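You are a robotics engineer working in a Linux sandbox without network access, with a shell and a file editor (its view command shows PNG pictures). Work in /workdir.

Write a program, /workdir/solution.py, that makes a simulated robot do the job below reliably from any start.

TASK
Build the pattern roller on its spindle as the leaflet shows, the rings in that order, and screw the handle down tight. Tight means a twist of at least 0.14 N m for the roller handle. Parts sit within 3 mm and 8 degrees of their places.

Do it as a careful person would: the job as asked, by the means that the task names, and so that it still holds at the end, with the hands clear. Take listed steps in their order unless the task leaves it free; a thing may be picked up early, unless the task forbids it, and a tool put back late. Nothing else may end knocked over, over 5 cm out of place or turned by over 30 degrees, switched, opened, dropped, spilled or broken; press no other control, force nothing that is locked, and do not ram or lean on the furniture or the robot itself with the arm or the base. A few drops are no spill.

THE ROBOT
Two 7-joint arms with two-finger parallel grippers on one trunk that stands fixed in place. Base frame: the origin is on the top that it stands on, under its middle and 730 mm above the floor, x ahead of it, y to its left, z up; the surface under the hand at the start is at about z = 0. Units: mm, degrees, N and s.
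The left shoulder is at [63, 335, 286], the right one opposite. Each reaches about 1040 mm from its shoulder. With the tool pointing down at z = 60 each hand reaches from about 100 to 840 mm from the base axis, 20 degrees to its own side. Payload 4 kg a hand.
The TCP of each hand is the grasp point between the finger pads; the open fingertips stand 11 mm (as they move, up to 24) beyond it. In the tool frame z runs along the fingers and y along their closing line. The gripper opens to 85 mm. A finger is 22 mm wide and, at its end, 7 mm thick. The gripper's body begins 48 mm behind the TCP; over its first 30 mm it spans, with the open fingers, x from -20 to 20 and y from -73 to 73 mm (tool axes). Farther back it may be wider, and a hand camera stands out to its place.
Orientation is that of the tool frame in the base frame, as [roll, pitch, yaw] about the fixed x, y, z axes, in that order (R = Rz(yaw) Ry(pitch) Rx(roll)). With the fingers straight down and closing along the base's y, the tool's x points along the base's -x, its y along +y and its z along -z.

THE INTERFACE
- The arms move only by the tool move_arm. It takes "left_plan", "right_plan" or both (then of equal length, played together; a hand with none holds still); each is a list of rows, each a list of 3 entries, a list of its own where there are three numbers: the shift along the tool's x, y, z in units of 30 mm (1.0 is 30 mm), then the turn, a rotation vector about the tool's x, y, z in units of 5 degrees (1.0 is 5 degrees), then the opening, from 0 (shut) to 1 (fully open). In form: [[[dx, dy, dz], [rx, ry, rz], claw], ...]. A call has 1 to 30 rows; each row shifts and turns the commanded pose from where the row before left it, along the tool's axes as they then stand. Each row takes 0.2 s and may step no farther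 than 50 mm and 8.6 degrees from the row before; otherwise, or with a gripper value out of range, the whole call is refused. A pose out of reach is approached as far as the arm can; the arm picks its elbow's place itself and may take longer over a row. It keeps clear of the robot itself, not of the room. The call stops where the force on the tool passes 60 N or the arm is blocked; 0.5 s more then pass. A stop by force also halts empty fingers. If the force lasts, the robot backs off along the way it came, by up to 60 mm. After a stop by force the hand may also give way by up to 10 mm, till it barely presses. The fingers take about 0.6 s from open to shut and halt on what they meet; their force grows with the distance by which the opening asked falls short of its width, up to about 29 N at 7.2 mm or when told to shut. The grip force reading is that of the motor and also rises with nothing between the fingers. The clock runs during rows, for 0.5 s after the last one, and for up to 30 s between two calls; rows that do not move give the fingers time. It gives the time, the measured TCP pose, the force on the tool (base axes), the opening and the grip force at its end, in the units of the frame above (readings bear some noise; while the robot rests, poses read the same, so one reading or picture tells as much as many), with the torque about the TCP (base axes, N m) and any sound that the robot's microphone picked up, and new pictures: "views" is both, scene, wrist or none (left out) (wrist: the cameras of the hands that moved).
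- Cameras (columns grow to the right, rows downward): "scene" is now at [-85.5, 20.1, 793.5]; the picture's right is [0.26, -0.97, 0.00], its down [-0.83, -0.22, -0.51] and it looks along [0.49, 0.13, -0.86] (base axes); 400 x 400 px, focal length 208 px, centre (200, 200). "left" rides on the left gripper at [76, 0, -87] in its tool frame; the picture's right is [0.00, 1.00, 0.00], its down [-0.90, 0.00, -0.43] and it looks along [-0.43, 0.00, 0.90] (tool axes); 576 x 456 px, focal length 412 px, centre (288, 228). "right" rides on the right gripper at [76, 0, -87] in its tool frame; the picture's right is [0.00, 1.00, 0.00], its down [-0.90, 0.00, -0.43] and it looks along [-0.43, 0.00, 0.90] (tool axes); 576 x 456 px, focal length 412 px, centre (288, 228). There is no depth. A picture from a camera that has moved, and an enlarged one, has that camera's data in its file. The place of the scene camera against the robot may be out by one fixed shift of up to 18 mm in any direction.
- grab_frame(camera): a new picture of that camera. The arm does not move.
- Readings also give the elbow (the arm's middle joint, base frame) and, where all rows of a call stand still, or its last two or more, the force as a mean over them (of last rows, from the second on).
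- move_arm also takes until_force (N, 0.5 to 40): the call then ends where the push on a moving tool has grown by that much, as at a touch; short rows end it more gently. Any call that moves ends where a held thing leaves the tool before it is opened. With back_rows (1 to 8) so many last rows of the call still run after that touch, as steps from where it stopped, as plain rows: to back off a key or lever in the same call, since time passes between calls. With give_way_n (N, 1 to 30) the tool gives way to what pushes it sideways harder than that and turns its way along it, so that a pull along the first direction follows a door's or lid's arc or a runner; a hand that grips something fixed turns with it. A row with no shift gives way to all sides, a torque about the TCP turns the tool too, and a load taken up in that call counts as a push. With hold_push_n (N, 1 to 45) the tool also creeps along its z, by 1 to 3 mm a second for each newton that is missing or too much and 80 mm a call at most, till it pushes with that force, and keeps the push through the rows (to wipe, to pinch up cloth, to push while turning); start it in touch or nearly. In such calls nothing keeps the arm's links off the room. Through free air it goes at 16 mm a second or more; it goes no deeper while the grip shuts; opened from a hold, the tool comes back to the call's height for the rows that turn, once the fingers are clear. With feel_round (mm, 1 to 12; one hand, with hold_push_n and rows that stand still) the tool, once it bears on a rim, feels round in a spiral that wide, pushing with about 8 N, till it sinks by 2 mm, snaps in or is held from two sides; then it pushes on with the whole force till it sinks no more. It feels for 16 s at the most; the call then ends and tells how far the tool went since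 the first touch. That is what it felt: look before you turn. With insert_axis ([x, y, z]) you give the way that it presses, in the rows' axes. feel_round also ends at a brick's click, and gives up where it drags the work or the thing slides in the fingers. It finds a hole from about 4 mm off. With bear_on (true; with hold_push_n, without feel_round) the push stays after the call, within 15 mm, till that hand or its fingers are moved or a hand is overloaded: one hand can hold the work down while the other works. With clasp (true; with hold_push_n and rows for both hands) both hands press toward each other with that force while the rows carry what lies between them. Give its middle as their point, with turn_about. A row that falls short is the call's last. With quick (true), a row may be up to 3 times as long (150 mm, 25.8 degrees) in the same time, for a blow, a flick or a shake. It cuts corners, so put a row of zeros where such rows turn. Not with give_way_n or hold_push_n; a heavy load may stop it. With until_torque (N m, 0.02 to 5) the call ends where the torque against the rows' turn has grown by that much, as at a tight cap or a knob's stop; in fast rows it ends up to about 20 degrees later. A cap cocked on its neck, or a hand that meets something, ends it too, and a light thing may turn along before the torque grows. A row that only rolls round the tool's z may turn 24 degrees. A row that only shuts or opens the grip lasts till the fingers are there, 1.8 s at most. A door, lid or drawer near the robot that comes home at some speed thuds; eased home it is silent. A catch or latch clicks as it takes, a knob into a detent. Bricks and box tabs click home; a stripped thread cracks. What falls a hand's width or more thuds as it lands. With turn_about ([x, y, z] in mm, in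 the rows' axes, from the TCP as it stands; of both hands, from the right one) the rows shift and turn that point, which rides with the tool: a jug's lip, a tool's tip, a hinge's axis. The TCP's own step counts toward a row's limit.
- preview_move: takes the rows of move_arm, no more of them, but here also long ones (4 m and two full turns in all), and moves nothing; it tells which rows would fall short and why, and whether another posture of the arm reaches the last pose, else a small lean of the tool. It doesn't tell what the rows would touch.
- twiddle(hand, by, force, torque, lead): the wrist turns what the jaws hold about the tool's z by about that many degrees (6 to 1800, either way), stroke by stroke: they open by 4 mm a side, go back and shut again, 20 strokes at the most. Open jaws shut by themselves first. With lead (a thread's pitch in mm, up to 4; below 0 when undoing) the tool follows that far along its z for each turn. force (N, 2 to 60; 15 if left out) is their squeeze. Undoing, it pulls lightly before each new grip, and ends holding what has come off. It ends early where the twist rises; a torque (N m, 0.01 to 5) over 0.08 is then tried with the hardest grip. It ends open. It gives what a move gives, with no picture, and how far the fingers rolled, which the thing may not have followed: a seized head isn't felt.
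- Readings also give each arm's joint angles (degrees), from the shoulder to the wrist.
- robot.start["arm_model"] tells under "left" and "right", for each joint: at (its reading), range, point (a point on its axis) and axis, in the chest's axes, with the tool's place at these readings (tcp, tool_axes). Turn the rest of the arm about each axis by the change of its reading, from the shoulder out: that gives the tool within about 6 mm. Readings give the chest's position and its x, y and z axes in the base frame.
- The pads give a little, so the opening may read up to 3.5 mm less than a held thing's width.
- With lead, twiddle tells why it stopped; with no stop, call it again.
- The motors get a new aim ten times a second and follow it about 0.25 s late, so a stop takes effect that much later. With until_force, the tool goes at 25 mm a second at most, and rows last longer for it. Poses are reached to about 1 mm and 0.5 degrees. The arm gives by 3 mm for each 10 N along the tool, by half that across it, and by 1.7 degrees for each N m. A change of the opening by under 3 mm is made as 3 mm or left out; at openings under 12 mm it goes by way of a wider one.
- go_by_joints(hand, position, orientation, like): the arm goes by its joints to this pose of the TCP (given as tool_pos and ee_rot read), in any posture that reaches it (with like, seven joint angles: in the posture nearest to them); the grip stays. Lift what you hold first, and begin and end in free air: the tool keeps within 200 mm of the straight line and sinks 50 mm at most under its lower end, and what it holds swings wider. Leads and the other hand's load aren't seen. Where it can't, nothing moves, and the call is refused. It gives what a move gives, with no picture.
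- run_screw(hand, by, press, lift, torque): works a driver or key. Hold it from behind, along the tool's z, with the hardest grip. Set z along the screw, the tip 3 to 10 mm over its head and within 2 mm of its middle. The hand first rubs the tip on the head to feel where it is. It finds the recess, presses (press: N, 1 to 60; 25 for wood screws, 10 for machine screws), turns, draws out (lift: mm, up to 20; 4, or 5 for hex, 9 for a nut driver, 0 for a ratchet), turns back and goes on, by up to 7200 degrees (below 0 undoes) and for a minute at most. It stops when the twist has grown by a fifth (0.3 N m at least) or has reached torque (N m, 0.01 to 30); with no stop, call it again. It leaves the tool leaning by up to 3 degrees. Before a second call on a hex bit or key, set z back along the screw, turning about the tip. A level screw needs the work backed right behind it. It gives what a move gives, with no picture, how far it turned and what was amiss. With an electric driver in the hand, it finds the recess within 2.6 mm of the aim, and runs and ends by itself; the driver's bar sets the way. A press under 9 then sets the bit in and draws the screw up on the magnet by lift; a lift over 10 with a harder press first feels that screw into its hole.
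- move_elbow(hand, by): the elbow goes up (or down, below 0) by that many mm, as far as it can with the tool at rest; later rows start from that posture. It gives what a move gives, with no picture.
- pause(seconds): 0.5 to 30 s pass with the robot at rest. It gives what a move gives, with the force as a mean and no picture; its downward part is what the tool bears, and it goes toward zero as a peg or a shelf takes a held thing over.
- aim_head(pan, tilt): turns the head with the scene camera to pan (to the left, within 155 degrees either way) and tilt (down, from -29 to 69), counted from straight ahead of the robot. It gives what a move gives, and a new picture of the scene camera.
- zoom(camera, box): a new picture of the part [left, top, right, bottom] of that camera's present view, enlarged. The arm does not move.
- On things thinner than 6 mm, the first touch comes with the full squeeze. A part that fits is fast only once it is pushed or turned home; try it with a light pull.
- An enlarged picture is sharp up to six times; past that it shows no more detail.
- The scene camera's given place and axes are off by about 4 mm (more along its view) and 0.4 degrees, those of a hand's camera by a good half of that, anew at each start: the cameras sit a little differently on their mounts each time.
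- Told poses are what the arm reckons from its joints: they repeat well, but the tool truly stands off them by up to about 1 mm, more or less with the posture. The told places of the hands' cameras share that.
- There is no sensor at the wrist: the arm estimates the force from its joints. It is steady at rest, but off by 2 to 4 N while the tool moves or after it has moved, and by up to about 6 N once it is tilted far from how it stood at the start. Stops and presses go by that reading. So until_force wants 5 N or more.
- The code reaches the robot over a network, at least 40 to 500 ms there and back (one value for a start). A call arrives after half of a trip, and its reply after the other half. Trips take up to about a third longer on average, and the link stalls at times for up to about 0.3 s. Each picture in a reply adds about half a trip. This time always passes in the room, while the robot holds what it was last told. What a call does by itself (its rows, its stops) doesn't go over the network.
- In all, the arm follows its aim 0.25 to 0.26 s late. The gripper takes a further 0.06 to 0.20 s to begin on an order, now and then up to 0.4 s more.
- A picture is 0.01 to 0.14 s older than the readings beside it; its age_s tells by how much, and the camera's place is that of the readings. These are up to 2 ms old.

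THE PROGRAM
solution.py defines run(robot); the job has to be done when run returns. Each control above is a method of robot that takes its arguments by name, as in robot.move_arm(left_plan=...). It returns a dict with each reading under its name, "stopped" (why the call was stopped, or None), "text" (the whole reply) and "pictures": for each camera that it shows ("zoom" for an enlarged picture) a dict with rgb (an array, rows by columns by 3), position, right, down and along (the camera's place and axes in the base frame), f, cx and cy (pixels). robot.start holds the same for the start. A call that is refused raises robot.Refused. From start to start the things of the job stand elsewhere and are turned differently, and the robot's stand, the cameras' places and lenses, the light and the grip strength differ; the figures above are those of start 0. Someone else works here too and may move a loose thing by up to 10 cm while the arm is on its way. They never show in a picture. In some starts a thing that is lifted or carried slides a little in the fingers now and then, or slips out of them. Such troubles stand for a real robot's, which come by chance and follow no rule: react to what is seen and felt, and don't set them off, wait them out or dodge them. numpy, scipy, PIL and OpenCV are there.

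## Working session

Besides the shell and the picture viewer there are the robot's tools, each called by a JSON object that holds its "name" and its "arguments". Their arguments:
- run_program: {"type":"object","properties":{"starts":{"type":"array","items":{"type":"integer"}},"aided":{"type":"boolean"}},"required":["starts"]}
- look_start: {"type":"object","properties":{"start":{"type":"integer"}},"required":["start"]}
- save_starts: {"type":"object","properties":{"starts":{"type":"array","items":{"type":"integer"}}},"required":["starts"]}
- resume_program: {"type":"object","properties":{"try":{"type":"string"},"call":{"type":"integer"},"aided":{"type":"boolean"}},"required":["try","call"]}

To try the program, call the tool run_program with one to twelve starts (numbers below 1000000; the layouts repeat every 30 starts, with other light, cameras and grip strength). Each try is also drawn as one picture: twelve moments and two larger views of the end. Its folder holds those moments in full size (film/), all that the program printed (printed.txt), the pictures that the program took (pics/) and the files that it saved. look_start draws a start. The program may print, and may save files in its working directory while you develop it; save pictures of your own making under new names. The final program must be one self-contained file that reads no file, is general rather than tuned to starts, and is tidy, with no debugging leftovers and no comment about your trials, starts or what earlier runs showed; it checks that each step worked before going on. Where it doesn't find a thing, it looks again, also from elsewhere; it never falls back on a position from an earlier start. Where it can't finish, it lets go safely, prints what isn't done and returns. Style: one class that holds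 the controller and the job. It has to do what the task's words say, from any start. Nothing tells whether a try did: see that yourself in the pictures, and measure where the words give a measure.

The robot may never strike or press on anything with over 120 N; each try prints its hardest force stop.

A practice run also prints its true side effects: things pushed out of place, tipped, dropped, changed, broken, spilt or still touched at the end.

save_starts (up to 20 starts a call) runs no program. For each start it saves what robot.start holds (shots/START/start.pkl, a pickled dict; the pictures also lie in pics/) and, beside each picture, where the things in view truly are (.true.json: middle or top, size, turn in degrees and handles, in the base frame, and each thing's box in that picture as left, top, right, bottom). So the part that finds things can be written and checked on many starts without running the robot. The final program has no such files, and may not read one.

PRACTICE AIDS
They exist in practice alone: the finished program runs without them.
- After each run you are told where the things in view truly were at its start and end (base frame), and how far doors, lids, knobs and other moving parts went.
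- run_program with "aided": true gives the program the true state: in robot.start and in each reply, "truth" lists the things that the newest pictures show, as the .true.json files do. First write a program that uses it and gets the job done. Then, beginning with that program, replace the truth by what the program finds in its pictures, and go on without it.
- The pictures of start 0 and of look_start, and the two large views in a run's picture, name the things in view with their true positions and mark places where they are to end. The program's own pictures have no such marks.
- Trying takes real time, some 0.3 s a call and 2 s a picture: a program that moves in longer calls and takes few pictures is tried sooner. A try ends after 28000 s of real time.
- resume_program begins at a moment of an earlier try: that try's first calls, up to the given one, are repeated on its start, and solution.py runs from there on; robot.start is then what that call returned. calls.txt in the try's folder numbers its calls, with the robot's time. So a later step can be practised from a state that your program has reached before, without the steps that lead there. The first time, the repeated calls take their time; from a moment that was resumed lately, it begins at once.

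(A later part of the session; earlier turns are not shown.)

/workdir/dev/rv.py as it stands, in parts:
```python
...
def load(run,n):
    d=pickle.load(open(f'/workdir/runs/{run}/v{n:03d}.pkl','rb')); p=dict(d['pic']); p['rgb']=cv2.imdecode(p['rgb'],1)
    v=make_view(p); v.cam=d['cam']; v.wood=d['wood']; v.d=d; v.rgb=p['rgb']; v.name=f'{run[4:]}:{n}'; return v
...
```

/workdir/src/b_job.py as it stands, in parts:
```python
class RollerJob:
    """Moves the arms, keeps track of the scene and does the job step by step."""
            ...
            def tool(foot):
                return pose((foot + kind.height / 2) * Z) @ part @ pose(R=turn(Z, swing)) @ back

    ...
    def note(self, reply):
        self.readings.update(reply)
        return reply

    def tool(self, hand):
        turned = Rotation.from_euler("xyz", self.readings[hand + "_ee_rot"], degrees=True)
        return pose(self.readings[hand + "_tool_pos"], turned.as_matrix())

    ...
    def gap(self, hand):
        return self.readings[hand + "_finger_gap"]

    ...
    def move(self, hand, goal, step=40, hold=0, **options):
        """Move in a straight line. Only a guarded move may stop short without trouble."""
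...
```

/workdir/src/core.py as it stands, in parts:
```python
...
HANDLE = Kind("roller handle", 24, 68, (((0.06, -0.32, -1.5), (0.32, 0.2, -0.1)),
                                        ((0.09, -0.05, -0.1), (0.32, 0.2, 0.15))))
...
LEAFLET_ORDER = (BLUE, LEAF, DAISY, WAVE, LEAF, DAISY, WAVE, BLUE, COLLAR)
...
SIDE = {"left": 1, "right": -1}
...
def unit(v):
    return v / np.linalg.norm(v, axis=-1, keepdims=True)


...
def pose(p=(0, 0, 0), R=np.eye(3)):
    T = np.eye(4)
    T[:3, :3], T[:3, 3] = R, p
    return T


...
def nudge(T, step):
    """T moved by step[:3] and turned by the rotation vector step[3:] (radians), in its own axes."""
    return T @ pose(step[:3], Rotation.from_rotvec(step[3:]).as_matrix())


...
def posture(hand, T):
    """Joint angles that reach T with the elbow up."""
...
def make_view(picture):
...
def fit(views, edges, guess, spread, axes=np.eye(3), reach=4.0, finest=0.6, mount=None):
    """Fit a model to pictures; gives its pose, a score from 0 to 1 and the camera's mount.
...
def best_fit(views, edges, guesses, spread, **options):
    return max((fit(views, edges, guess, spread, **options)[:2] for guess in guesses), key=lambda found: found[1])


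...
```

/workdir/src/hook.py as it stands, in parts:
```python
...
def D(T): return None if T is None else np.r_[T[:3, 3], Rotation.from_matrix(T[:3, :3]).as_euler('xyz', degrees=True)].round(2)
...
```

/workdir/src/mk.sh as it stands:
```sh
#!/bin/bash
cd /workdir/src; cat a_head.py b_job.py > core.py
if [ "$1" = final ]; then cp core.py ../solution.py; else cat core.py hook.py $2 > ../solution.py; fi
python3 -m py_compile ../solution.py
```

```bash
cd /workdir && cat > dev/cr2.py <<'EOF'
import sys,glob,json,cv2,numpy as np
sys.path.insert(0,'/workdir/src')
from core import *
np.set_printoptions(precision=1,suppress=True)
run='runs/027_start1032'; sp=pose((343,-25,0))
def V(n):
    f=glob.glob(f'{run}/pics/{n:03d}*zoom*.png')[0]; j=json.load(open(f[:-4]+'.json')); j['rgb']=cv2.imread(f)[:,:,::-1]; return make_view(j)
zs=sorted(int(f.split('/')[-1][:3]) for f in glob.glob(run+'/pics/*zoom*.png')); print(zs[:9],zs[-9:])
vs=[V(n) for n in zs[4:8]]; e=partial(stack_edges,())
Ts=[best_fit([v],e,[sp@pose((a,b,0)) for a,b in product((-8,-4,0,4,8),repeat=2)],(3,3,3,.5,.5,3))[0] for v in vs]
x,y,*sh=np.linalg.lstsq(np.vstack([np.column_stack([X,Y,-v.told[:3,:3]]) for v in vs]),np.concatenate([T[:3,3] for T in Ts]),rcond=None)[0]
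S,s,m=fit(vs,e,pose((x,y,0)),(3,3,.05,.5,.5,3),mount=np.r_[sh,0,0,0]); print(S[:3,3],s,m[:3])
full=(*LEAFLET_ORDER,HANDLE)
for n,k in ((216,4),(228,5),(249,5),(267,6),(425,9),(436,10),(516,10)):
    v=V(n); v.cam=nudge(v.told,m)
    T,s=best_fit([v],partial(stack_edges,full[:k]),[S@pose((a,b,0)) for a,b in product((-4,0,4),repeat=2)],(2,2,.02,.02,.02,1.5),reach=2.5)
    print(n,k,'%.2f'%s,T[:2,3]-S[:2,3])
EOF
python3 dev/cr2.py
```

```text
[11, 15, 19, 23, 30, 34, 38, 42, 50] [402, 413, 414, 424, 425, 436, 437, 516, 517]
[343.8 -25.    0. ] 0.5956636391609529 [-2.6 -0.6  5.3]
216 4 0.66 [0. 0.]
228 5 0.59 [0.2 0.2]
249 5 0.71 [-0.2  0.1]
267 6 0.57 [ 0.2 -0.1]
425 9 0.75 [ 0.1 -0.4]
436 10 0.65 [ 0.1 -0.5]
516 10 0.63 [-2.7 -1.8]
```

```bash
cd /workdir && cmp solution.py dev/final_027.py
```

```text
(no output)
```

{"name": "run_program", "arguments": {"starts": [1044,1045,1046,1047,1048,1049,1050,1051,1052,1053,1054,1055]}}

```text
start 1044: the program ran to its end; ended at 845 s after 472 calls; force stops 0; side effects: none; picture: runs/028_start1044/film.png
truly, at the start (base frame, mm): blue guide ring middle [235.0, 44.0, 17.0], turned 74.0 degrees; leaf pattern ring middle [205.0, 212.0, 20.0], turned 36.0 degrees; daisy pattern ring middle [426.0, -69.0, 20.0], turned -43.0 degrees; wave pattern ring middle [339.0, -39.0, 20.0], turned -166.0 degrees; leaf pattern ring middle [326.0, 110.0, 20.0], turned 48.0 degrees; daisy pattern ring middle [422.0, 14.0, 20.0], turned 33.0 degrees; wave pattern ring middle [362.0, -202.0, 17.0], turned -139.0 degrees; blue guide ring middle [355.0, 330.0, 5.0], turned 0.0 degrees; brass collar middle [492.0, 50.0, 13.0], turned -175.0 degrees; roller handle middle [267.0, -166.0, 24.0], turned 171.0 degrees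; roller spindle middle [343.0, 25.0, 121.0], turned -90.0 degrees; green guide ring middle [433.0, -155.0, 17.0], turned -90.0 degrees; green guide ring middle [433.0, 205.0, 17.0], turned -90.0 degrees; pattern roller ware board middle [343.0, 25.0, 34.0], turned -90.0 degrees; pattern roller leaflet middle [621.0, 339.0, 133.0], turned -92.0 degrees
truly, at the end (base frame, mm): blue guide ring middle [343.0, 25.0, 96.0], turned 1.0 degrees; leaf pattern ring middle [343.0, 25.0, 153.0], turned -90.0 degrees; daisy pattern ring middle [343.0, 25.0, 168.0], turned 90.0 degrees; wave pattern ring middle [343.0, 25.0, 138.0], turned -90.0 degrees; leaf pattern ring middle [343.0, 25.0, 108.0], turned 1.0 degrees; daisy pattern ring middle [343.0, 25.0, 123.0], turned 91.0 degrees; wave pattern ring middle [343.0, 25.0, 183.0], turned -1.0 degrees; blue guide ring middle [343.0, 25.0, 196.0], turned -91.0 degrees; brass collar middle [342.0, 25.0, 206.0], turned 123.0 degrees; roller handle middle [343.0, 25.0, 245.0], turned -67.0 degrees; black tray middle [238.0, -725.0, 15.0], turned -90.0 degrees
wave pattern ring: it has been moved
The roller is built and its handle is tight.

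start 1045: the program ran to its end; ended at 808 s after 493 calls; force stops 0; side effects: none; picture: runs/028_start1045/film.png
truly, at the start (base frame, mm): blue guide ring middle [199.0, -177.0, 16.0], turned 18.0 degrees; leaf pattern ring middle [306.0, 113.0, 20.0], turned 63.0 degrees; daisy pattern ring middle [224.0, -83.0, 20.0], turned 154.0 degrees; wave pattern ring middle [418.0, -1.0, 20.0], turned 91.0 degrees; leaf pattern ring middle [397.0, -72.0, 20.0], turned 33.0 degrees; daisy pattern ring middle [211.0, 11.0, 20.0], turned 177.0 degrees; wave pattern ring middle [347.0, -180.0, 20.0], turned -102.0 degrees; blue guide ring middle [347.0, 234.0, 17.0], turned 139.0 degrees; brass collar middle [418.0, 81.0, 17.0], turned 94.0 degrees; roller handle middle [289.0, -112.0, 24.0], turned -74.0 degrees; roller spindle middle [343.0, 25.0, 121.0], turned -90.0 degrees; green guide ring middle [433.0, -155.0, 17.0], turned -90.0 degrees; pattern roller ware board middle [343.0, 25.0, 34.0], turned -90.0 degrees; green guide ring middle [433.0, 205.0, 17.0], turned -90.0 degrees
truly, at the end (base frame, mm): blue guide ring middle [343.0, 25.0, 196.0], turned 86.0 degrees; leaf pattern ring middle [343.0, 26.0, 108.0], turned -89.0 degrees; daisy pattern ring middle [343.0, 25.0, 168.0], turned -92.0 degrees; wave pattern ring middle [343.0, 25.0, 138.0], turned 90.0 degrees; leaf pattern ring middle [343.0, 25.0, 153.0], turned 88.0 degrees; daisy pattern ring middle [343.0, 26.0, 123.0], turned -90.0 degrees; wave pattern ring middle [343.0, 25.0, 183.0], turned -3.0 degrees; blue guide ring middle [343.0, 26.0, 96.0], turned 91.0 degrees; brass collar middle [343.0, 26.0, 206.0], turned 67.0 degrees; roller handle middle [343.0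, 25.0, 245.0], turned -95.0 degrees; black tray middle [238.0, -725.0, 15.0], turned -90.0 degrees
brass collar: it is not in the fingers
The roller is built and its handle is tight.

start 1046: the program ran to its end; ended at 741 s after 483 calls; force stops 0; side effects: none; picture: runs/028_start1046/film.png
truly, at the start (base frame, mm): blue guide ring middle [209.0, -84.0, 17.0], turned -155.0 degrees; leaf pattern ring middle [271.0, 322.0, 20.0], turned -26.0 degrees; daisy pattern ring middle [241.0, 0.0, 20.0], turned 31.0 degrees; wave pattern ring middle [287.0, 192.0, 20.0], turned 2.0 degrees; leaf pattern ring middle [235.0, 104.0, 20.0], turned -60.0 degrees; daisy pattern ring middle [383.0, 59.0, 20.0], turned 16.0 degrees; wave pattern ring middle [480.0, 158.0, 20.0], turned -93.0 degrees; blue guide ring middle [343.0, 305.0, 17.0], turned -90.0 degrees; brass collar middle [318.0, -16.0, 17.0], turned -92.0 degrees; roller handle middle [442.0, 86.0, 24.0], turned -175.0 degrees; roller spindle middle [343.0, 125.0, 121.0], turned -90.0 degrees; green guide ring middle [433.0, -55.0, 17.0], turned -90.0 degrees; green guide ring middle [433.0, 305.0, 17.0], turned -90.0 degrees; pattern roller ware board middle [343.0, 125.0, 34.0], turned -90.0 degrees; pattern roller leaflet middle [625.0, 444.0, 133.0], turned -91.0 degrees
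truly, at the end (base frame, mm): blue guide ring middle [342.0, 125.0, 196.0], turned -93.0 degrees; leaf pattern ring middle [343.0, 125.0, 153.0], turned 178.0 degrees; daisy pattern ring middle [342.0, 125.0, 168.0], turned 87.0 degrees; wave pattern ring middle [342.0, 125.0, 138.0], turned -91.0 degrees; leaf pattern ring middle [342.0, 125.0, 108.0], turned 90.0 degrees; daisy pattern ring middle [342.0, 125.0, 123.0], turned -1.0 degrees; wave pattern ring middle [343.0, 125.0, 183.0], turned -94.0 degrees; blue guide ring middle [342.0, 125.0, 96.0], turned 180.0 degrees; brass collar middle [342.0, 125.0, 206.0], turned -67.0 degrees; roller handle middle [343.0, 125.0, 245.0], turned -75.0 degrees; black tray middle [238.0, -625.0, 15.0], turned -90.0 degrees
The roller is built and its handle is tight.

start 1047: the program ran to its end; ended at 433 s after 280 calls; force stops 0; side effects: pin wave1 is still touched; picture: runs/028_start1047/film.png
truly, at the start (base frame, mm): blue guide ring middle [211.0, -71.0, 17.0], turned -49.0 degrees; leaf pattern ring middle [157.0, 276.0, 20.0], turned 11.0 degrees; daisy pattern ring middle [209.0, 36.0, 20.0], turned 71.0 degrees; wave pattern ring middle [379.0, 59.0, 20.0], turned -81.0 degrees; leaf pattern ring middle [224.0, 160.0, 20.0], turned -166.0 degrees; daisy pattern ring middle [317.0, 183.0, 20.0], turned -89.0 degrees; wave pattern ring middle [310.0, -154.0, 16.0], turned -157.0 degrees; blue guide ring middle [361.0, 334.0, 5.0], turned -165.0 degrees; brass collar middle [320.0, -25.0, 17.0], turned 130.0 degrees; roller handle middle [398.0, 169.0, 24.0], turned 130.0 degrees; roller spindle middle [293.0, 75.0, 121.0], turned -90.0 degrees; pattern roller leaflet middle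 [577.0, 263.0, 133.0], turned -89.0 degrees; green guide ring middle [383.0, 255.0, 17.0], turned -90.0 degrees; green guide ring middle [383.0, -105.0, 17.0], turned -90.0 degrees; pattern roller ware board middle [293.0, 75.0, 34.0], turned -90.0 degrees
truly, at the end (base frame, mm): blue guide ring middle [293.0, 75.0, 96.0], turned 90.0 degrees; leaf pattern ring middle [293.0, 75.0, 153.0], turned -1.0 degrees; daisy pattern ring middle [293.0, 75.0, 123.0], turned -90.0 degrees; wave pattern ring middle [293.0, 75.0, 138.0], turned 1.0 degrees; leaf pattern ring middle [293.0, 75.0, 108.0], turned 90.0 degrees; daisy pattern ring middle [293.0, 75.0, 168.0], turned -90.0 degrees; wave pattern ring middle [310.0, -181.0, 296.0], turned 2.0 degrees; blue guide ring middle [361.0, 334.0, 5.0], turned -165.0 degrees; brass collar middle [320.0, -25.0, 17.0], turned 130.0 degrees; roller handle middle [398.0, 169.0, 24.0], turned 130.0 degrees; green guide ring middle [383.0, -105.0, 17.0], turned -90.0 degrees; roller spindle middle [293.0, 75.0, 121.0], turned -90.0 degrees; pattern roller ware board middle [293.0, 75.0, 34.0], turned -90.0 degrees
wave pattern ring: it found no way there; nothing moved
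freeing the right hand: it found no way there; nothing moved
freeing the right hand: it found no way there; nothing moved
freeing the right hand: it found no way there; nothing moved
freeing the right hand: it found no way there; nothing moved
freeing the right hand: it found no way there; nothing moved
freeing the right hand: it found no way there; nothing moved
freeing the right hand: it found no way there; nothing moved
Not done: wave pattern ring, blue guide ring, brass collar, setting the handle on, tightening the handle, seeing the handle seated
freeing the right hand: it found no way there; nothing moved
freeing the right hand: it found no way there; nothing moved
freeing the right hand: it found no way there; nothing moved
freeing the right hand: it found no way there; nothing moved
freeing the right hand: it found no way there; nothing moved
freeing the right hand: it found no way there; nothing moved
freeing the right hand: it found no way there; nothing moved

start 1048: the program ran to its end; ended at 908 s after 456 calls; force stops 0; side effects: none; picture: runs/028_start1048/film.png
truly, at the start (base frame, mm): blue guide ring middle [210.0, 65.0, 17.0], turned 31.0 degrees; leaf pattern ring middle [195.0, 164.0, 20.0], turned 91.0 degrees; daisy pattern ring middle [239.0, -31.0, 20.0], turned -38.0 degrees; wave pattern ring middle [401.0, 51.0, 20.0], turned 149.0 degrees; leaf pattern ring middle [319.0, -10.0, 20.0], turned 115.0 degrees; daisy pattern ring middle [240.0, 249.0, 20.0], turned 151.0 degrees; wave pattern ring middle [309.0, -135.0, 20.0], turned -25.0 degrees; blue guide ring middle [290.0, 388.0, 5.0], turned -32.0 degrees; brass collar middle [345.0, 155.0, 17.0], turned 126.0 degrees; roller handle middle [159.0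, -13.0, 24.0], turned -160.0 degrees; green guide ring middle [383.0, -105.0, 17.0], turned -90.0 degrees; roller spindle middle [293.0, 75.0, 121.0], turned -90.0 degrees; pattern roller leaflet middle [578.0, 326.0, 133.0], turned -90.0 degrees; green guide ring middle [383.0, 255.0, 17.0], turned -90.0 degrees; pattern roller ware board middle [293.0, 75.0, 34.0], turned -90.0 degrees
truly, at the end (base frame, mm): blue guide ring middle [294.0, 75.0, 96.0], turned -90.0 degrees; leaf pattern ring middle [293.0, 74.0, 153.0], turned 0.0 degrees; daisy pattern ring middle [293.0, 74.0, 123.0], turned 90.0 degrees; wave pattern ring middle [293.0, 74.0, 138.0], turned -90.0 degrees; leaf pattern ring middle [294.0, 74.0, 108.0], turned -89.0 degrees; daisy pattern ring middle [293.0, 74.0, 168.0], turned 90.0 degrees; wave pattern ring middle [293.0, 75.0, 183.0], turned 91.0 degrees; blue guide ring middle [293.0, 75.0, 196.0], turned 178.0 degrees; brass collar middle [293.0, 74.0, 206.0], turned -5.0 degrees; roller handle middle [293.0, 75.0, 245.0], turned -39.0 degrees; black tray middle [188.0, -675.0, 15.0], turned -90.0 degrees; blue peg stamp middle [338.0, -715.0, 31.0], turned -90.0 degrees; stout former middle [378.0, -603.0, 21.0], turned -90.0 degrees; red peg stamp middle [338.0, -770.0, 31.0], turned -90.0 degrees; slim former middle [378.0, -646.0, 15.0], turned -90.0 degrees; green peg stamp middle [393.0, -715.0, 31.0], turned -90.0 degrees
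The roller is built and its handle is tight.

start 1049: the program ran to its end; ended at 816 s after 455 calls; force stops 0; side effects: none; picture: runs/028_start1049/film.png
truly, at the start (base frame, mm): blue guide ring middle [267.0, -150.0, 16.0], turned 58.0 degrees; leaf pattern ring middle [167.0, 225.0, 20.0], turned -62.0 degrees; daisy pattern ring middle [377.0, 95.0, 20.0], turned 153.0 degrees; wave pattern ring middle [143.0, 42.0, 16.0], turned 84.0 degrees; leaf pattern ring middle [293.0, -22.0, 20.0], turned -90.0 degrees; daisy pattern ring middle [224.0, -60.0, 20.0], turned 14.0 degrees; wave pattern ring middle [210.0, 45.0, 20.0], turned -86.0 degrees; blue guide ring middle [363.0, 348.0, 5.0], turned 176.0 degrees; brass collar middle [270.0, 211.0, 17.0], turned -31.0 degrees; roller handle middle [402.0, 3.0, 24.0], turned -106.0 degrees; roller spindle middle [293.0, 75.0, 121.0], turned -90.0 degrees; green guide ring middle [383.0, -105.0, 17.0], turned -90.0 degrees; green guide ring middle [383.0, 255.0, 17.0], turned -90.0 degrees; pattern roller ware board middle [293.0, 75.0, 34.0], turned -90.0 degrees
truly, at the end (base frame, mm): blue guide ring middle [293.0, 75.0, 96.0], turned -178.0 degrees; leaf pattern ring middle [293.0, 75.0, 153.0], turned 179.0 degrees; daisy pattern ring middle [293.0, 75.0, 123.0], turned 90.0 degrees; wave pattern ring middle [293.0, 75.0, 183.0], turned 88.0 degrees; leaf pattern ring middle [293.0, 75.0, 108.0], turned 0.0 degrees; daisy pattern ring middle [293.0, 75.0, 168.0], turned 178.0 degrees; wave pattern ring middle [293.0, 75.0, 138.0], turned 0.0 degrees; blue guide ring middle [293.0, 75.0, 196.0], turned 87.0 degrees; brass collar middle [293.0, 75.0, 206.0], turned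 -55.0 degrees; roller handle middle [293.0, 75.0, 245.0], turned -54.0 degrees; black tray middle [188.0, -675.0, 15.0], turned -90.0 degrees; blue peg stamp middle [338.0, -715.0, 31.0], turned -90.0 degrees; stout former middle [378.0, -603.0, 21.0], turned -90.0 degrees; red peg stamp middle [338.0, -770.0, 31.0], turned -90.0 degrees; slim former middle [378.0, -646.0, 15.0], turned -90.0 degrees; green peg stamp middle [393.0, -715.0, 31.0], turned -90.0 degrees
The roller is built and its handle is tight.

start 1050: the program ran to its end; ended at 818 s after 500 calls; force stops 0; side effects: none; picture: runs/028_start1050/film.png
truly, at the start (base frame, mm): blue guide ring middle [226.0, -126.0, 17.0], turned 21.0 degrees; leaf pattern ring middle [196.0, 258.0, 17.0], turned 123.0 degrees; daisy pattern ring middle [254.0, 98.0, 20.0], turned 54.0 degrees; wave pattern ring middle [278.0, 284.0, 20.0], turned 46.0 degrees; leaf pattern ring middle [354.0, -56.0, 20.0], turned 32.0 degrees; daisy pattern ring middle [314.0, 180.0, 20.0], turned -122.0 degrees; wave pattern ring middle [443.0, 51.0, 20.0], turned -166.0 degrees; blue guide ring middle [395.0, 367.0, 5.0], turned -179.0 degrees; brass collar middle [438.0, 118.0, 17.0], turned 30.0 degrees; roller handle middle [512.0, -25.0, 12.0], turned -16.0 degrees; roller spindle middle [343.0, 75.0, 121.0], turned -90.0 degrees; pattern roller leaflet middle [610.0, 285.0, 133.0], turned -88.0 degrees; green guide ring middle [433.0, 255.0, 17.0], turned -90.0 degrees; pattern roller ware board middle [343.0, 75.0, 34.0], turned -90.0 degrees; green guide ring middle [433.0, -105.0, 17.0], turned -90.0 degrees
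truly, at the end (base frame, mm): blue guide ring middle [344.0, 75.0, 96.0], turned -179.0 degrees; leaf pattern ring middle [343.0, 75.0, 153.0], turned -179.0 degrees; daisy pattern ring middle [343.0, 74.0, 123.0], turned -89.0 degrees; wave pattern ring middle [343.0, 75.0, 183.0], turned -92.0 degrees; leaf pattern ring middle [344.0, 74.0, 108.0], turned -179.0 degrees; daisy pattern ring middle [343.0, 74.0, 168.0], turned 180.0 degrees; wave pattern ring middle [343.0, 74.0, 138.0], turned -90.0 degrees; blue guide ring middle [343.0, 75.0, 196.0], turned 87.0 degrees; brass collar middle [343.0, 75.0, 206.0], turned -14.0 degrees; roller handle middle [343.0, 75.0, 245.0], turned -153.0 degrees; black tray middle [238.0, -675.0, 15.0], turned -90.0 degrees; blue peg stamp middle [388.0, -715.0, 31.0], turned -90.0 degrees
daisy pattern ring: the fingers met something on the way
The roller is built and its handle is tight.

start 1051: the program ran to its end; ended at 860 s after 526 calls; force stops 0; side effects: none; picture: runs/028_start1051/film.png
truly, at the start (base frame, mm): blue guide ring middle [200.0, -152.0, 16.0], turned -44.0 degrees; leaf pattern ring middle [194.0, -42.0, 16.0], turned 177.0 degrees; daisy pattern ring middle [324.0, -122.0, 20.0], turned -70.0 degrees; wave pattern ring middle [231.0, 145.0, 20.0], turned 135.0 degrees; leaf pattern ring middle [418.0, -15.0, 20.0], turned 158.0 degrees; daisy pattern ring middle [341.0, 39.0, 20.0], turned 97.0 degrees; wave pattern ring middle [487.0, -131.0, 18.0], turned 86.0 degrees; blue guide ring middle [396.0, 286.0, 5.0], turned 23.0 degrees; brass collar middle [275.0, -199.0, 17.0], turned -102.0 degrees; roller handle middle [456.0, -74.0, 24.0], turned 7.0 degrees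; roller spindle middle [343.0, -25.0, 121.0], turned -90.0 degrees; pattern roller ware board middle [343.0, -25.0, 34.0], turned -90.0 degrees; green guide ring middle [433.0, 155.0, 17.0], turned -90.0 degrees; pattern roller leaflet middle [620.0, 221.0, 133.0], turned -89.0 degrees; green guide ring middle [433.0, -205.0, 17.0], turned -90.0 degrees; stout former middle [428.0, -703.0, 21.0], turned -90.0 degrees
truly, at the end (base frame, mm): blue guide ring middle [343.0, -25.0, 96.0], turned -90.0 degrees; leaf pattern ring middle [344.0, -25.0, 153.0], turned 180.0 degrees; daisy pattern ring middle [344.0, -25.0, 123.0], turned 0.0 degrees; wave pattern ring middle [344.0, -25.0, 183.0], turned 0.0 degrees; leaf pattern ring middle [343.0, -25.0, 108.0], turned 90.0 degrees; daisy pattern ring middle [344.0, -25.0, 168.0], turned 89.0 degrees; wave pattern ring middle [343.0, -25.0, 138.0], turned 91.0 degrees; blue guide ring middle [344.0, -25.0, 196.0], turned -91.0 degrees; brass collar middle [344.0, -25.0, 206.0], turned -84.0 degrees; roller handle middle [344.0, -25.0, 245.0], turned -162.0 degrees; black tray middle [238.0, -775.0, 15.0], turned -90.0 degrees
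The roller is built and its handle is tight.

start 1052: the program ran to its end; ended at 766 s after 458 calls; force stops 0; side effects: none; picture: runs/028_start1052/film.png
truly, at the start (base frame, mm): blue guide ring middle [225.0, -67.0, 17.0], turned 124.0 degrees; leaf pattern ring middle [254.0, 152.0, 20.0], turned -127.0 degrees; daisy pattern ring middle [371.0, 45.0, 20.0], turned 33.0 degrees; wave pattern ring middle [269.0, 286.0, 20.0], turned 63.0 degrees; leaf pattern ring middle [475.0, 94.0, 20.0], turned -60.0 degrees; daisy pattern ring middle [343.0, 222.0, 20.0], turned -90.0 degrees; wave pattern ring middle [229.0, 30.0, 20.0], turned -113.0 degrees; blue guide ring middle [353.0, 350.0, 15.0], turned -118.0 degrees; brass collar middle [402.0, 162.0, 17.0], turned 98.0 degrees; roller handle middle [452.0, 8.0, 24.0], turned 143.0 degrees; roller spindle middle [343.0, 125.0, 121.0], turned -90.0 degrees; green guide ring middle [433.0, 305.0, 17.0], turned -90.0 degrees; green guide ring middle [433.0, -55.0, 17.0], turned -90.0 degrees; pattern roller ware board middle [343.0, 125.0, 34.0], turned -90.0 degrees; pattern roller leaflet middle [619.0, 393.0, 133.0], turned -87.0 degrees
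truly, at the end (base frame, mm): blue guide ring middle [343.0, 125.0, 96.0], turned -89.0 degrees; leaf pattern ring middle [343.0, 125.0, 108.0], turned 90.0 degrees; daisy pattern ring middle [343.0, 125.0, 123.0], turned -180.0 degrees; wave pattern ring middle [343.0, 125.0, 183.0], turned -91.0 degrees; leaf pattern ring middle [343.0, 125.0, 153.0], turned -91.0 degrees; daisy pattern ring middle [343.0, 125.0, 168.0], turned 179.0 degrees; wave pattern ring middle [343.0, 125.0, 138.0], turned 89.0 degrees; blue guide ring middle [343.0, 125.0, 196.0], turned 87.0 degrees; brass collar middle [343.0, 126.0, 206.0], turned 24.0 degrees; roller handle middle [343.0, 125.0, 245.0], turned -53.0 degrees; black tray middle [238.0, -625.0, 15.0], turned -90.0 degrees; blue peg stamp middle [388.0, -665.0, 31.0], turned -90.0 degrees; red peg stamp middle [388.0, -720.0, 31.0], turned -90.0 degrees
The roller is built and its handle is tight.

start 1053: the program ran to its end; ended at 821 s after 513 calls; force stops 0; side effects: none; picture: runs/028_start1053/film.png
truly, at the start (base frame, mm): blue guide ring middle [296.0, -288.0, 17.0], turned 175.0 degrees; leaf pattern ring middle [195.0, 136.0, 16.0], turned 54.0 degrees; daisy pattern ring middle [254.0, -139.0, 20.0], turned 113.0 degrees; wave pattern ring middle [199.0, 37.0, 18.0], turned -40.0 degrees; leaf pattern ring middle [412.0, -93.0, 20.0], turned -86.0 degrees; daisy pattern ring middle [327.0, 33.0, 20.0], turned -109.0 degrees; wave pattern ring middle [227.0, -45.0, 20.0], turned -9.0 degrees; blue guide ring middle [343.0, 105.0, 17.0], turned -90.0 degrees; brass collar middle [402.0, 21.0, 17.0], turned -164.0 degrees; roller handle middle [371.0, -259.0, 24.0],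 turned 168.0 degrees; pattern roller leaflet middle [603.0, 133.0, 133.0], turned -91.0 degrees; green guide ring middle [433.0, 105.0, 17.0], turned -90.0 degrees; roller spindle middle [343.0, -75.0, 121.0], turned -90.0 degrees; green guide ring middle [433.0, -255.0, 17.0], turned -90.0 degrees; pattern roller ware board middle [343.0, -75.0, 34.0], turned -90.0 degrees
truly, at the end (base frame, mm): blue guide ring middle [343.0, -75.0, 196.0], turned -93.0 degrees; leaf pattern ring middle [343.0, -75.0, 153.0], turned -1.0 degrees; daisy pattern ring middle [343.0, -74.0, 168.0], turned -1.0 degrees; wave pattern ring middle [343.0, -75.0, 183.0], turned -92.0 degrees; leaf pattern ring middle [343.0, -75.0, 108.0], turned -89.0 degrees; daisy pattern ring middle [343.0, -74.0, 123.0], turned -90.0 degrees; wave pattern ring middle [343.0, -74.0, 138.0], turned -89.0 degrees; blue guide ring middle [343.0, -75.0, 96.0], turned -89.0 degrees; brass collar middle [343.0, -75.0, 206.0], turned 45.0 degrees; roller handle middle [343.0, -74.0, 245.0], turned 166.0 degrees
daisy pattern ring: the right arm stopped: stopped in row 2 (right hand): the held thing left the tool; the commanded pose is now the measured one
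brass collar: it is not in the fingers
The roller is built and its handle is tight.

start 1054: the program ran to its end; ended at 751 s after 470 calls; force stops 0; side effects: none; picture: runs/028_start1054/film.png
truly, at the start (base frame, mm): blue guide ring middle [303.0, -163.0, 17.0], turned 93.0 degrees; leaf pattern ring middle [314.0, 197.0, 20.0], turned -84.0 degrees; daisy pattern ring middle [227.0, -24.0, 20.0], turned 61.0 degrees; wave pattern ring middle [423.0, 56.0, 20.0], turned 158.0 degrees; leaf pattern ring middle [339.0, -87.0, 20.0], turned 20.0 degrees; daisy pattern ring middle [343.0, 122.0, 20.0], turned -90.0 degrees; wave pattern ring middle [283.0, 89.0, 20.0], turned -94.0 degrees; blue guide ring middle [393.0, 316.0, 5.0], turned 34.0 degrees; brass collar middle [433.0, 122.0, 17.0], turned -90.0 degrees; roller handle middle [466.0, -41.0, 24.0], turned 135.0 degrees; green guide ring middle [433.0, -155.0, 17.0], turned -90.0 degrees; roller spindle middle [343.0, 25.0, 121.0], turned -90.0 degrees; pattern roller ware board middle [343.0, 25.0, 34.0], turned -90.0 degrees; green guide ring middle [433.0, 205.0, 17.0], turned -90.0 degrees
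truly, at the end (base frame, mm): blue guide ring middle [343.0, 24.0, 96.0], turned 180.0 degrees; leaf pattern ring middle [343.0, 25.0, 153.0], turned 178.0 degrees; daisy pattern ring middle [344.0, 25.0, 168.0], turned -91.0 degrees; wave pattern ring middle [343.0, 25.0, 138.0], turned 179.0 degrees; leaf pattern ring middle [343.0, 24.0, 108.0], turned 90.0 degrees; daisy pattern ring middle [343.0, 25.0, 123.0], turned -90.0 degrees; wave pattern ring middle [343.0, 25.0, 183.0], turned 178.0 degrees; blue guide ring middle [343.0, 24.0, 196.0], turned -92.0 degrees; brass collar middle [343.0, 24.0, 206.0], turned 155.0 degrees; roller handle middle [343.0, 25.0, 245.0], turned -73.0 degrees; black tray middle [238.0, -725.0, 15.0], turned -90.0 degrees
leaf pattern ring: it is not in the fingers
The roller is built and its handle is tight.

start 1055: the program ran to its end; ended at 861 s after 501 calls; force stops 0; side effects: none; picture: runs/028_start1055/film.png
truly, at the start (base frame, mm): blue guide ring middle [275.0, -48.0, 17.0], turned 4.0 degrees; leaf pattern ring middle [196.0, 207.0, 17.0], turned -56.0 degrees; daisy pattern ring middle [275.0, 208.0, 20.0], turned 84.0 degrees; wave pattern ring middle [349.0, 103.0, 20.0], turned -166.0 degrees; leaf pattern ring middle [253.0, 33.0, 20.0], turned 23.0 degrees; daisy pattern ring middle [423.0, 51.0, 20.0], turned 94.0 degrees; wave pattern ring middle [310.0, -164.0, 20.0], turned -34.0 degrees; blue guide ring middle [363.0, 223.0, 17.0], turned -91.0 degrees; brass collar middle [220.0, 95.0, 17.0], turned 176.0 degrees; roller handle middle [437.0, -13.0, 24.0], turned 115.0 degrees; roller spindle middle [343.0, 25.0, 121.0], turned -90.0 degrees; green guide ring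 middle [433.0, -155.0, 17.0], turned -90.0 degrees; pattern roller ware board middle [343.0, 25.0, 34.0], turned -90.0 degrees; green guide ring middle [433.0, 205.0, 17.0], turned -90.0 degrees; pattern roller leaflet middle [604.0, 317.0, 133.0], turned -89.0 degrees
truly, at the end (base frame, mm): blue guide ring middle [343.0, 24.0, 96.0], turned -90.0 degrees; leaf pattern ring middle [343.0, 25.0, 153.0], turned 179.0 degrees; daisy pattern ring middle [343.0, 25.0, 168.0], turned -2.0 degrees; wave pattern ring middle [343.0, 25.0, 138.0], turned 180.0 degrees; leaf pattern ring middle [343.0, 25.0, 108.0], turned -90.0 degrees; daisy pattern ring middle [343.0, 25.0, 123.0], turned 89.0 degrees; wave pattern ring middle [343.0, 25.0, 183.0], turned 88.0 degrees; blue guide ring middle [343.0, 25.0, 196.0], turned 177.0 degrees; brass collar middle [343.0, 25.0, 206.0], turned -177.0 degrees; roller handle middle [343.0, 25.0, 245.0], turned -78.0 degrees; black tray middle [238.0, -725.0, 15.0], turned -90.0 degrees
leaf pattern ring: it is not in the fingers
The roller is built and its handle is tight.
```

```bash
cd /workdir && cmp solution.py dev/final_027.py; tail -32 runs/028_start1047/calls.txt | cut -c1-260; ls runs/028_start1047/pics | tail -8; grep -h "no way\|Refused" runs/02[134]*/log.txt | cut -c1-220 | sort | uniq | head -20
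```

```text
234 383.2 s grab_frame
235 383.6 s zoom
236 386.1 s move_arm
237 386.2 s zoom
238 389.2 s move_arm
239 391.3 s go_by_joints
240 393.4 s move_arm
241 393.6 s zoom
242 394.8 s move_arm
243 396.9 s move_arm
244 398.4 s move_arm
245 399.7 s move_arm
246 401.0 s move_arm
247 402.9 s move_arm
248 404.6 s move_arm
249 406.9 s move_arm
250 408.6 s move_arm
251 409.9 s move_arm
252 411.5 s move_arm
253 413.1 s move_arm
254 414.8 s move_arm
255 416.4 s move_arm
256 418.0 s move_arm
257 419.7 s move_arm
258 421.4 s move_arm
259 422.6 s move_arm
260 424.1 s move_arm
261 425.4 s move_arm
262 427.0 s move_arm
263 428.7 s move_arm
264 430.3 s move_arm
265 432.1 s move_arm
272_right.json
272_right.png
273_zoom.json
273_zoom.png
275_zoom.json
275_zoom.png
279_zoom.json
279_zoom.png
 184.5 !! travel Refused('it found no way there; nothing moved')
 185.8 !! travel Refused('it found no way there; nothing moved')
 187.2 !! travel Refused('it found no way there; nothing moved')
 188.6 !! travel Refused('it found no way there; nothing moved')
 190.0 !! travel Refused('it found no way there; nothing moved')
 191.4 !! travel Refused('it found no way there; nothing moved')
 192.8 !! travel Refused('it found no way there; nothing moved')
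 357.4 !! travel Refused('it found no way there; nothing moved') right [256.92 331.17 310.   180.     0.    72.89]
 361.4 !! travel Refused('it found no way there; nothing moved') right [255.75 329.18 310.   180.     0.    73.37]
 364.0 !! travel Refused('it found no way there; nothing moved') right [256.45 329.23 310.   180.     0.    73.19]
 366.6 !! travel Refused('it found no way there; nothing moved') right [256.5  329.26 310.   180.     0.    73.18]
 369.2 !! travel Refused('it found no way there; nothing moved') right [256.45 329.3  310.   180.     0.    73.19]
 371.8 !! travel Refused('it found no way there; nothing moved') right [256.51 329.27 310.   180.     0.    73.18]
 374.4 !! travel Refused('it found no way there; nothing moved') right [ 256.5   329.22  310.   -180.      0.     73.19]
```

View /workdir/runs/028_start1047/film.png

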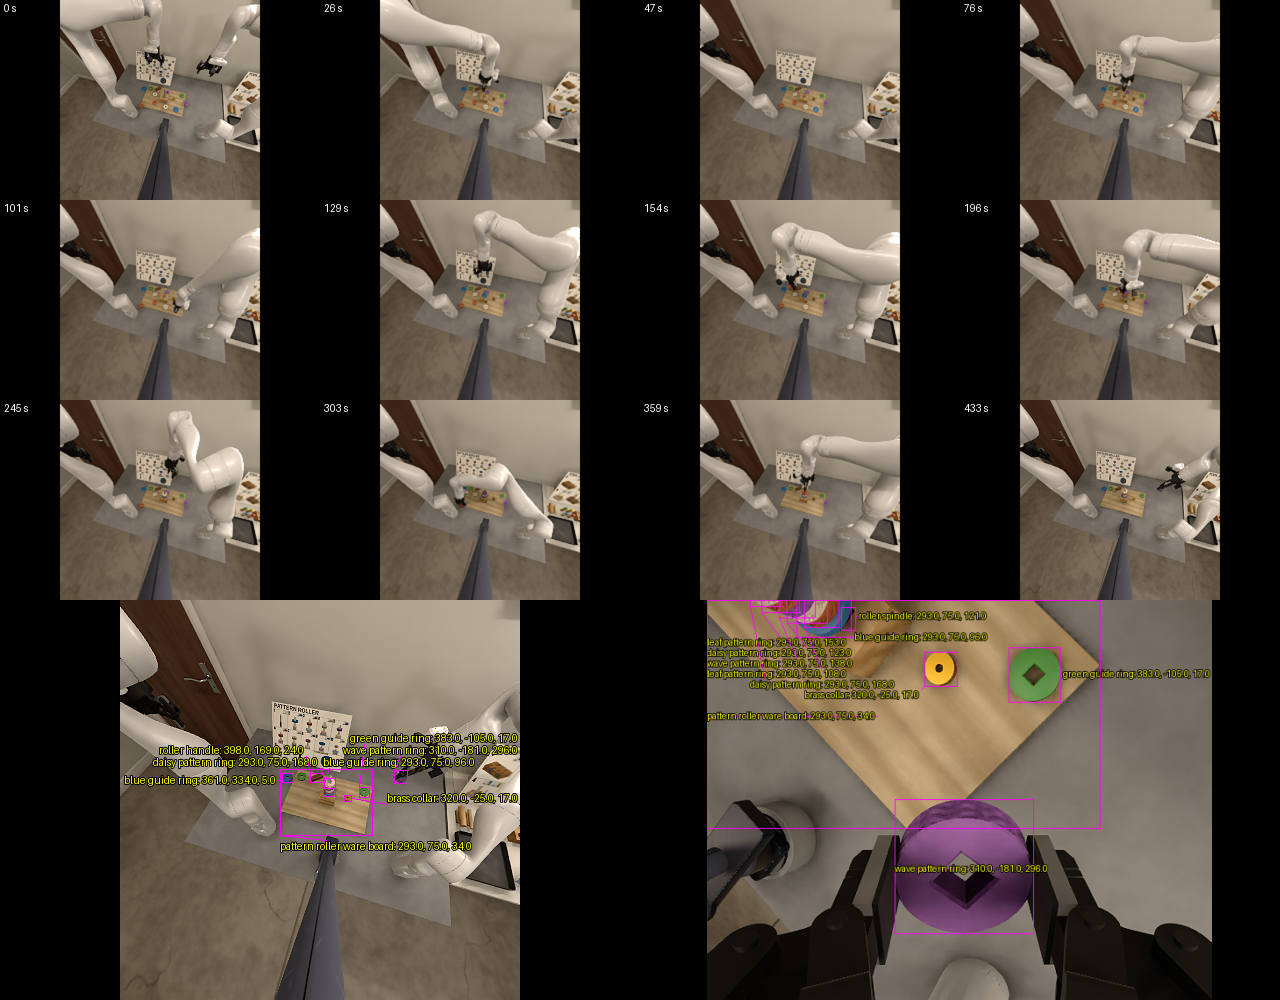

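```bash
cd /workdir && cat > src/x5.py <<'EOF'

def run(robot):
    J = RollerJob.__new__(RollerJob); _J[0] = J
    J.robot = robot; J.readings = dict(robot.start); J.aim = {h: J.tool(h) for h in SIDE}
    h = 'right'; J.opening = {'left': 1, 'right': 34 / 85}
    J.out = {h}; J.held = {}; J.refused = {h: []}
    def st(tag): print(tag, D(J.tool(h)), 'j', J.readings[h + '_joint angles'], 'model', posture(h, J.tool(h)).round(), 'elbow', J.readings[h + '_elbow'], 'gap', J.gap(h))
    st('start'); print('left', D(J.tool('left')), J.readings['left_joint angles'])
    def go(goal, like=True):
        a = Rotation.from_matrix(goal[:3, :3]).as_euler('xyz', degrees=True)
        try:
            J.note(robot.go_by_joints(hand=h, position=goal[:3, 3].tolist(), orientation=a.tolist(), **({'like': posture(h, goal).tolist()} if like else {})))
            J.aim[h] = goal; st('went'); return True
        except robot.Refused as e:
            print('refused', D(goal), like, e); return False
    here = J.aim[h]
    goal = pose((293, 50, 320), here[:3, :3])
    print('goal posture', posture(h, goal).round())
    if go(pose((0, 0, 3)) @ here): go(here)
    for k in range(12):
        if go(goal): break
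        d = goal[:3, 3] - J.aim[h][:3, 3]
        J.move(h, pose(15 * unit(d)) @ J.aim[h]); st('step')
EOF
src/mk.sh dev x5.py
```

```text
(no output)
```

{"name": "resume_program", "arguments": {"try": "028_start1047", "call": 248}}

```text
start 1047: the program ran to its end; ended at 418 s after 25 calls; force stops 0; side effects: pin wave1 is still touched; picture: runs/029_start1047/film.png
truly, at the start (base frame, mm): blue guide ring middle [211.0, -71.0, 17.0], turned -49.0 degrees; leaf pattern ring middle [157.0, 276.0, 20.0], turned 11.0 degrees; daisy pattern ring middle [209.0, 36.0, 20.0], turned 71.0 degrees; wave pattern ring middle [379.0, 59.0, 20.0], turned -81.0 degrees; leaf pattern ring middle [224.0, 160.0, 20.0], turned -166.0 degrees; daisy pattern ring middle [317.0, 183.0, 20.0], turned -89.0 degrees; wave pattern ring middle [310.0, -154.0, 16.0], turned -157.0 degrees; blue guide ring middle [361.0, 334.0, 5.0], turned -165.0 degrees; brass collar middle [320.0, -25.0, 17.0], turned 130.0 degrees; roller handle middle [398.0, 169.0, 24.0], turned 130.0 degrees; roller spindle middle [293.0, 75.0, 121.0], turned -90.0 degrees; pattern roller leaflet middle [577.0, 263.0, 133.0], turned -89.0 degrees; green guide ring middle [383.0, 255.0, 17.0], turned -90.0 degrees; green guide ring middle [383.0, -105.0, 17.0], turned -90.0 degrees; pattern roller ware board middle [293.0, 75.0, 34.0], turned -90.0 degrees
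truly, at the end (base frame, mm): blue guide ring middle [293.0, 75.0, 96.0], turned 90.0 degrees; leaf pattern ring middle [293.0, 75.0, 153.0], turned -1.0 degrees; daisy pattern ring middle [293.0, 75.0, 123.0], turned -90.0 degrees; wave pattern ring middle [293.0, 75.0, 138.0], turned 1.0 degrees; leaf pattern ring middle [293.0, 75.0, 108.0], turned 90.0 degrees; daisy pattern ring middle [293.0, 75.0, 168.0], turned -90.0 degrees; wave pattern ring middle [299.0, 0.0, 304.0], turned -157.0 degrees; blue guide ring middle [361.0, 334.0, 5.0], turned -165.0 degrees; brass collar middle [320.0, -25.0, 17.0], turned 130.0 degrees; roller handle middle [398.0, 169.0, 24.0], turned 130.0 degrees; roller spindle middle [293.0, 75.0, 121.0], turned -90.0 degrees; pattern roller ware board middle [293.0, 75.0, 34.0], turned -90.0 degrees; green guide ring middle [383.0, -105.0, 17.0], turned -90.0 degrees; green guide ring middle [383.0, 255.0, 17.0], turned -90.0 degrees; pattern roller leaflet middle [577.0, 263.0, 133.0], turned -89.0 degrees
 -116.1] True it found no way there; nothing moved
step [ 306.6 -126.4  312.1  170.1   20.  -116.2] j [-53.6, 36.1, -112.3, 112.9, -156.5, -63.6, 1.0] model [  19.   -4.    0.  114.  -23.   65. -125.] elbow [192.8, -534.0, 629.0] gap 45.6
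refused [ 293.    50.   320.   170.1   20.  -116.1] True it found no way there; nothing moved
step [ 305.8 -111.7  313.2  170.1   20.  -116.1] j [-50.9, 34.7, -110.8, 112.2, -156.9, -62.6, 0.1] model [  22.   -4.    0.  114.  -23.   64. -127.] elbow [197.0, -520.9, 634.9] gap 45.6
refused [ 293.    50.   320.   170.1   20.  -116.1] True it found no way there; nothing moved
step [ 304.7  -96.8  313.3  170.1   20.  -116.1] j [-47.9, 33.4, -109.1, 111.5, -157.3, -61.5, -0.9] model [  25.   -3.    0.  113.  -23.   63. -130.] elbow [202.2, -507.8, 640.0] gap 45.6
refused [ 293.    50.   320.   170.1   20.  -116.1] True it found no way there; nothing moved
step [ 302.9  -81.7  314.6  170.1   20.  -116.1] j [-44.8, 32.1, -107.2, 110.7, -157.8, -60.6, -2.0] model [  28.   -3.    0.  112.  -22.   62. -133.] elbow [205.0, -494.1, 645.0] gap 45.6
refused [ 293.    50.   320.   170.1   20.  -116.1] True it found no way there; nothing moved
step [ 301.9  -66.6  314.9  170.1   20.  -116.2] j [-40.4, 32.7, -106.1, 109.7, -155.8, -60.6, -5.5] model [  31.   -2.    0.  111.  -22.   61. -136.] elbow [219.9, -484.0, 643.1] gap 45.6
refused [ 293.    50.   320.   170.1   20.  -116.1] True it found no way there; nothing moved
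step [ 301.3  -51.7  315.6  170.1   20.  -116.1] j [-36.8, 31.7, -103.7, 108.6, -156.0, -60.0, -6.4] model [  34.   -1.    0.  110.  -22.   60. -139.] elbow [224.9, -470.0, 647.0] gap 45.6
refused [ 293.    50.   320.   170.1   20.  -116.1] True it found no way there; nothing moved
step [ 300.3  -37.3  315.8  170.1   20.  -116.2] j [-33.3, 30.8, -101.3, 107.5, -156.2, -59.3, -7.4] model [  36.    0.    0.  109.  -21.   59. -141.] elbow [229.1, -456.1, 650.0] gap 45.6
refused [ 293.    50.   320.   170.1   20.  -116.1] True it found no way there; nothing moved
step [ 298.9  -21.4  317.1  170.2   20.  -116.1] j [-29.4, 29.9, -98.8, 106.2, -156.3, -58.9, -8.5] model [  39.    1.    0.  108.  -20.   59. -144.] elbow [231.9, -442.2, 654.2] gap 45.6
refused [ 293.    50.   320.   170.1   20.  -116.1] True it found no way there; nothing moved
step [ 298.3   -6.8  317.9  170.1   20.  -116.2] j [-25.4, 29.5, -96.1, 104.8, -156.2, -58.6, -9.6] model [  41.    3.    0.  106.  -20.   58. -146.] elbow [237.0, -428.0, 654.9] gap 45.6
```

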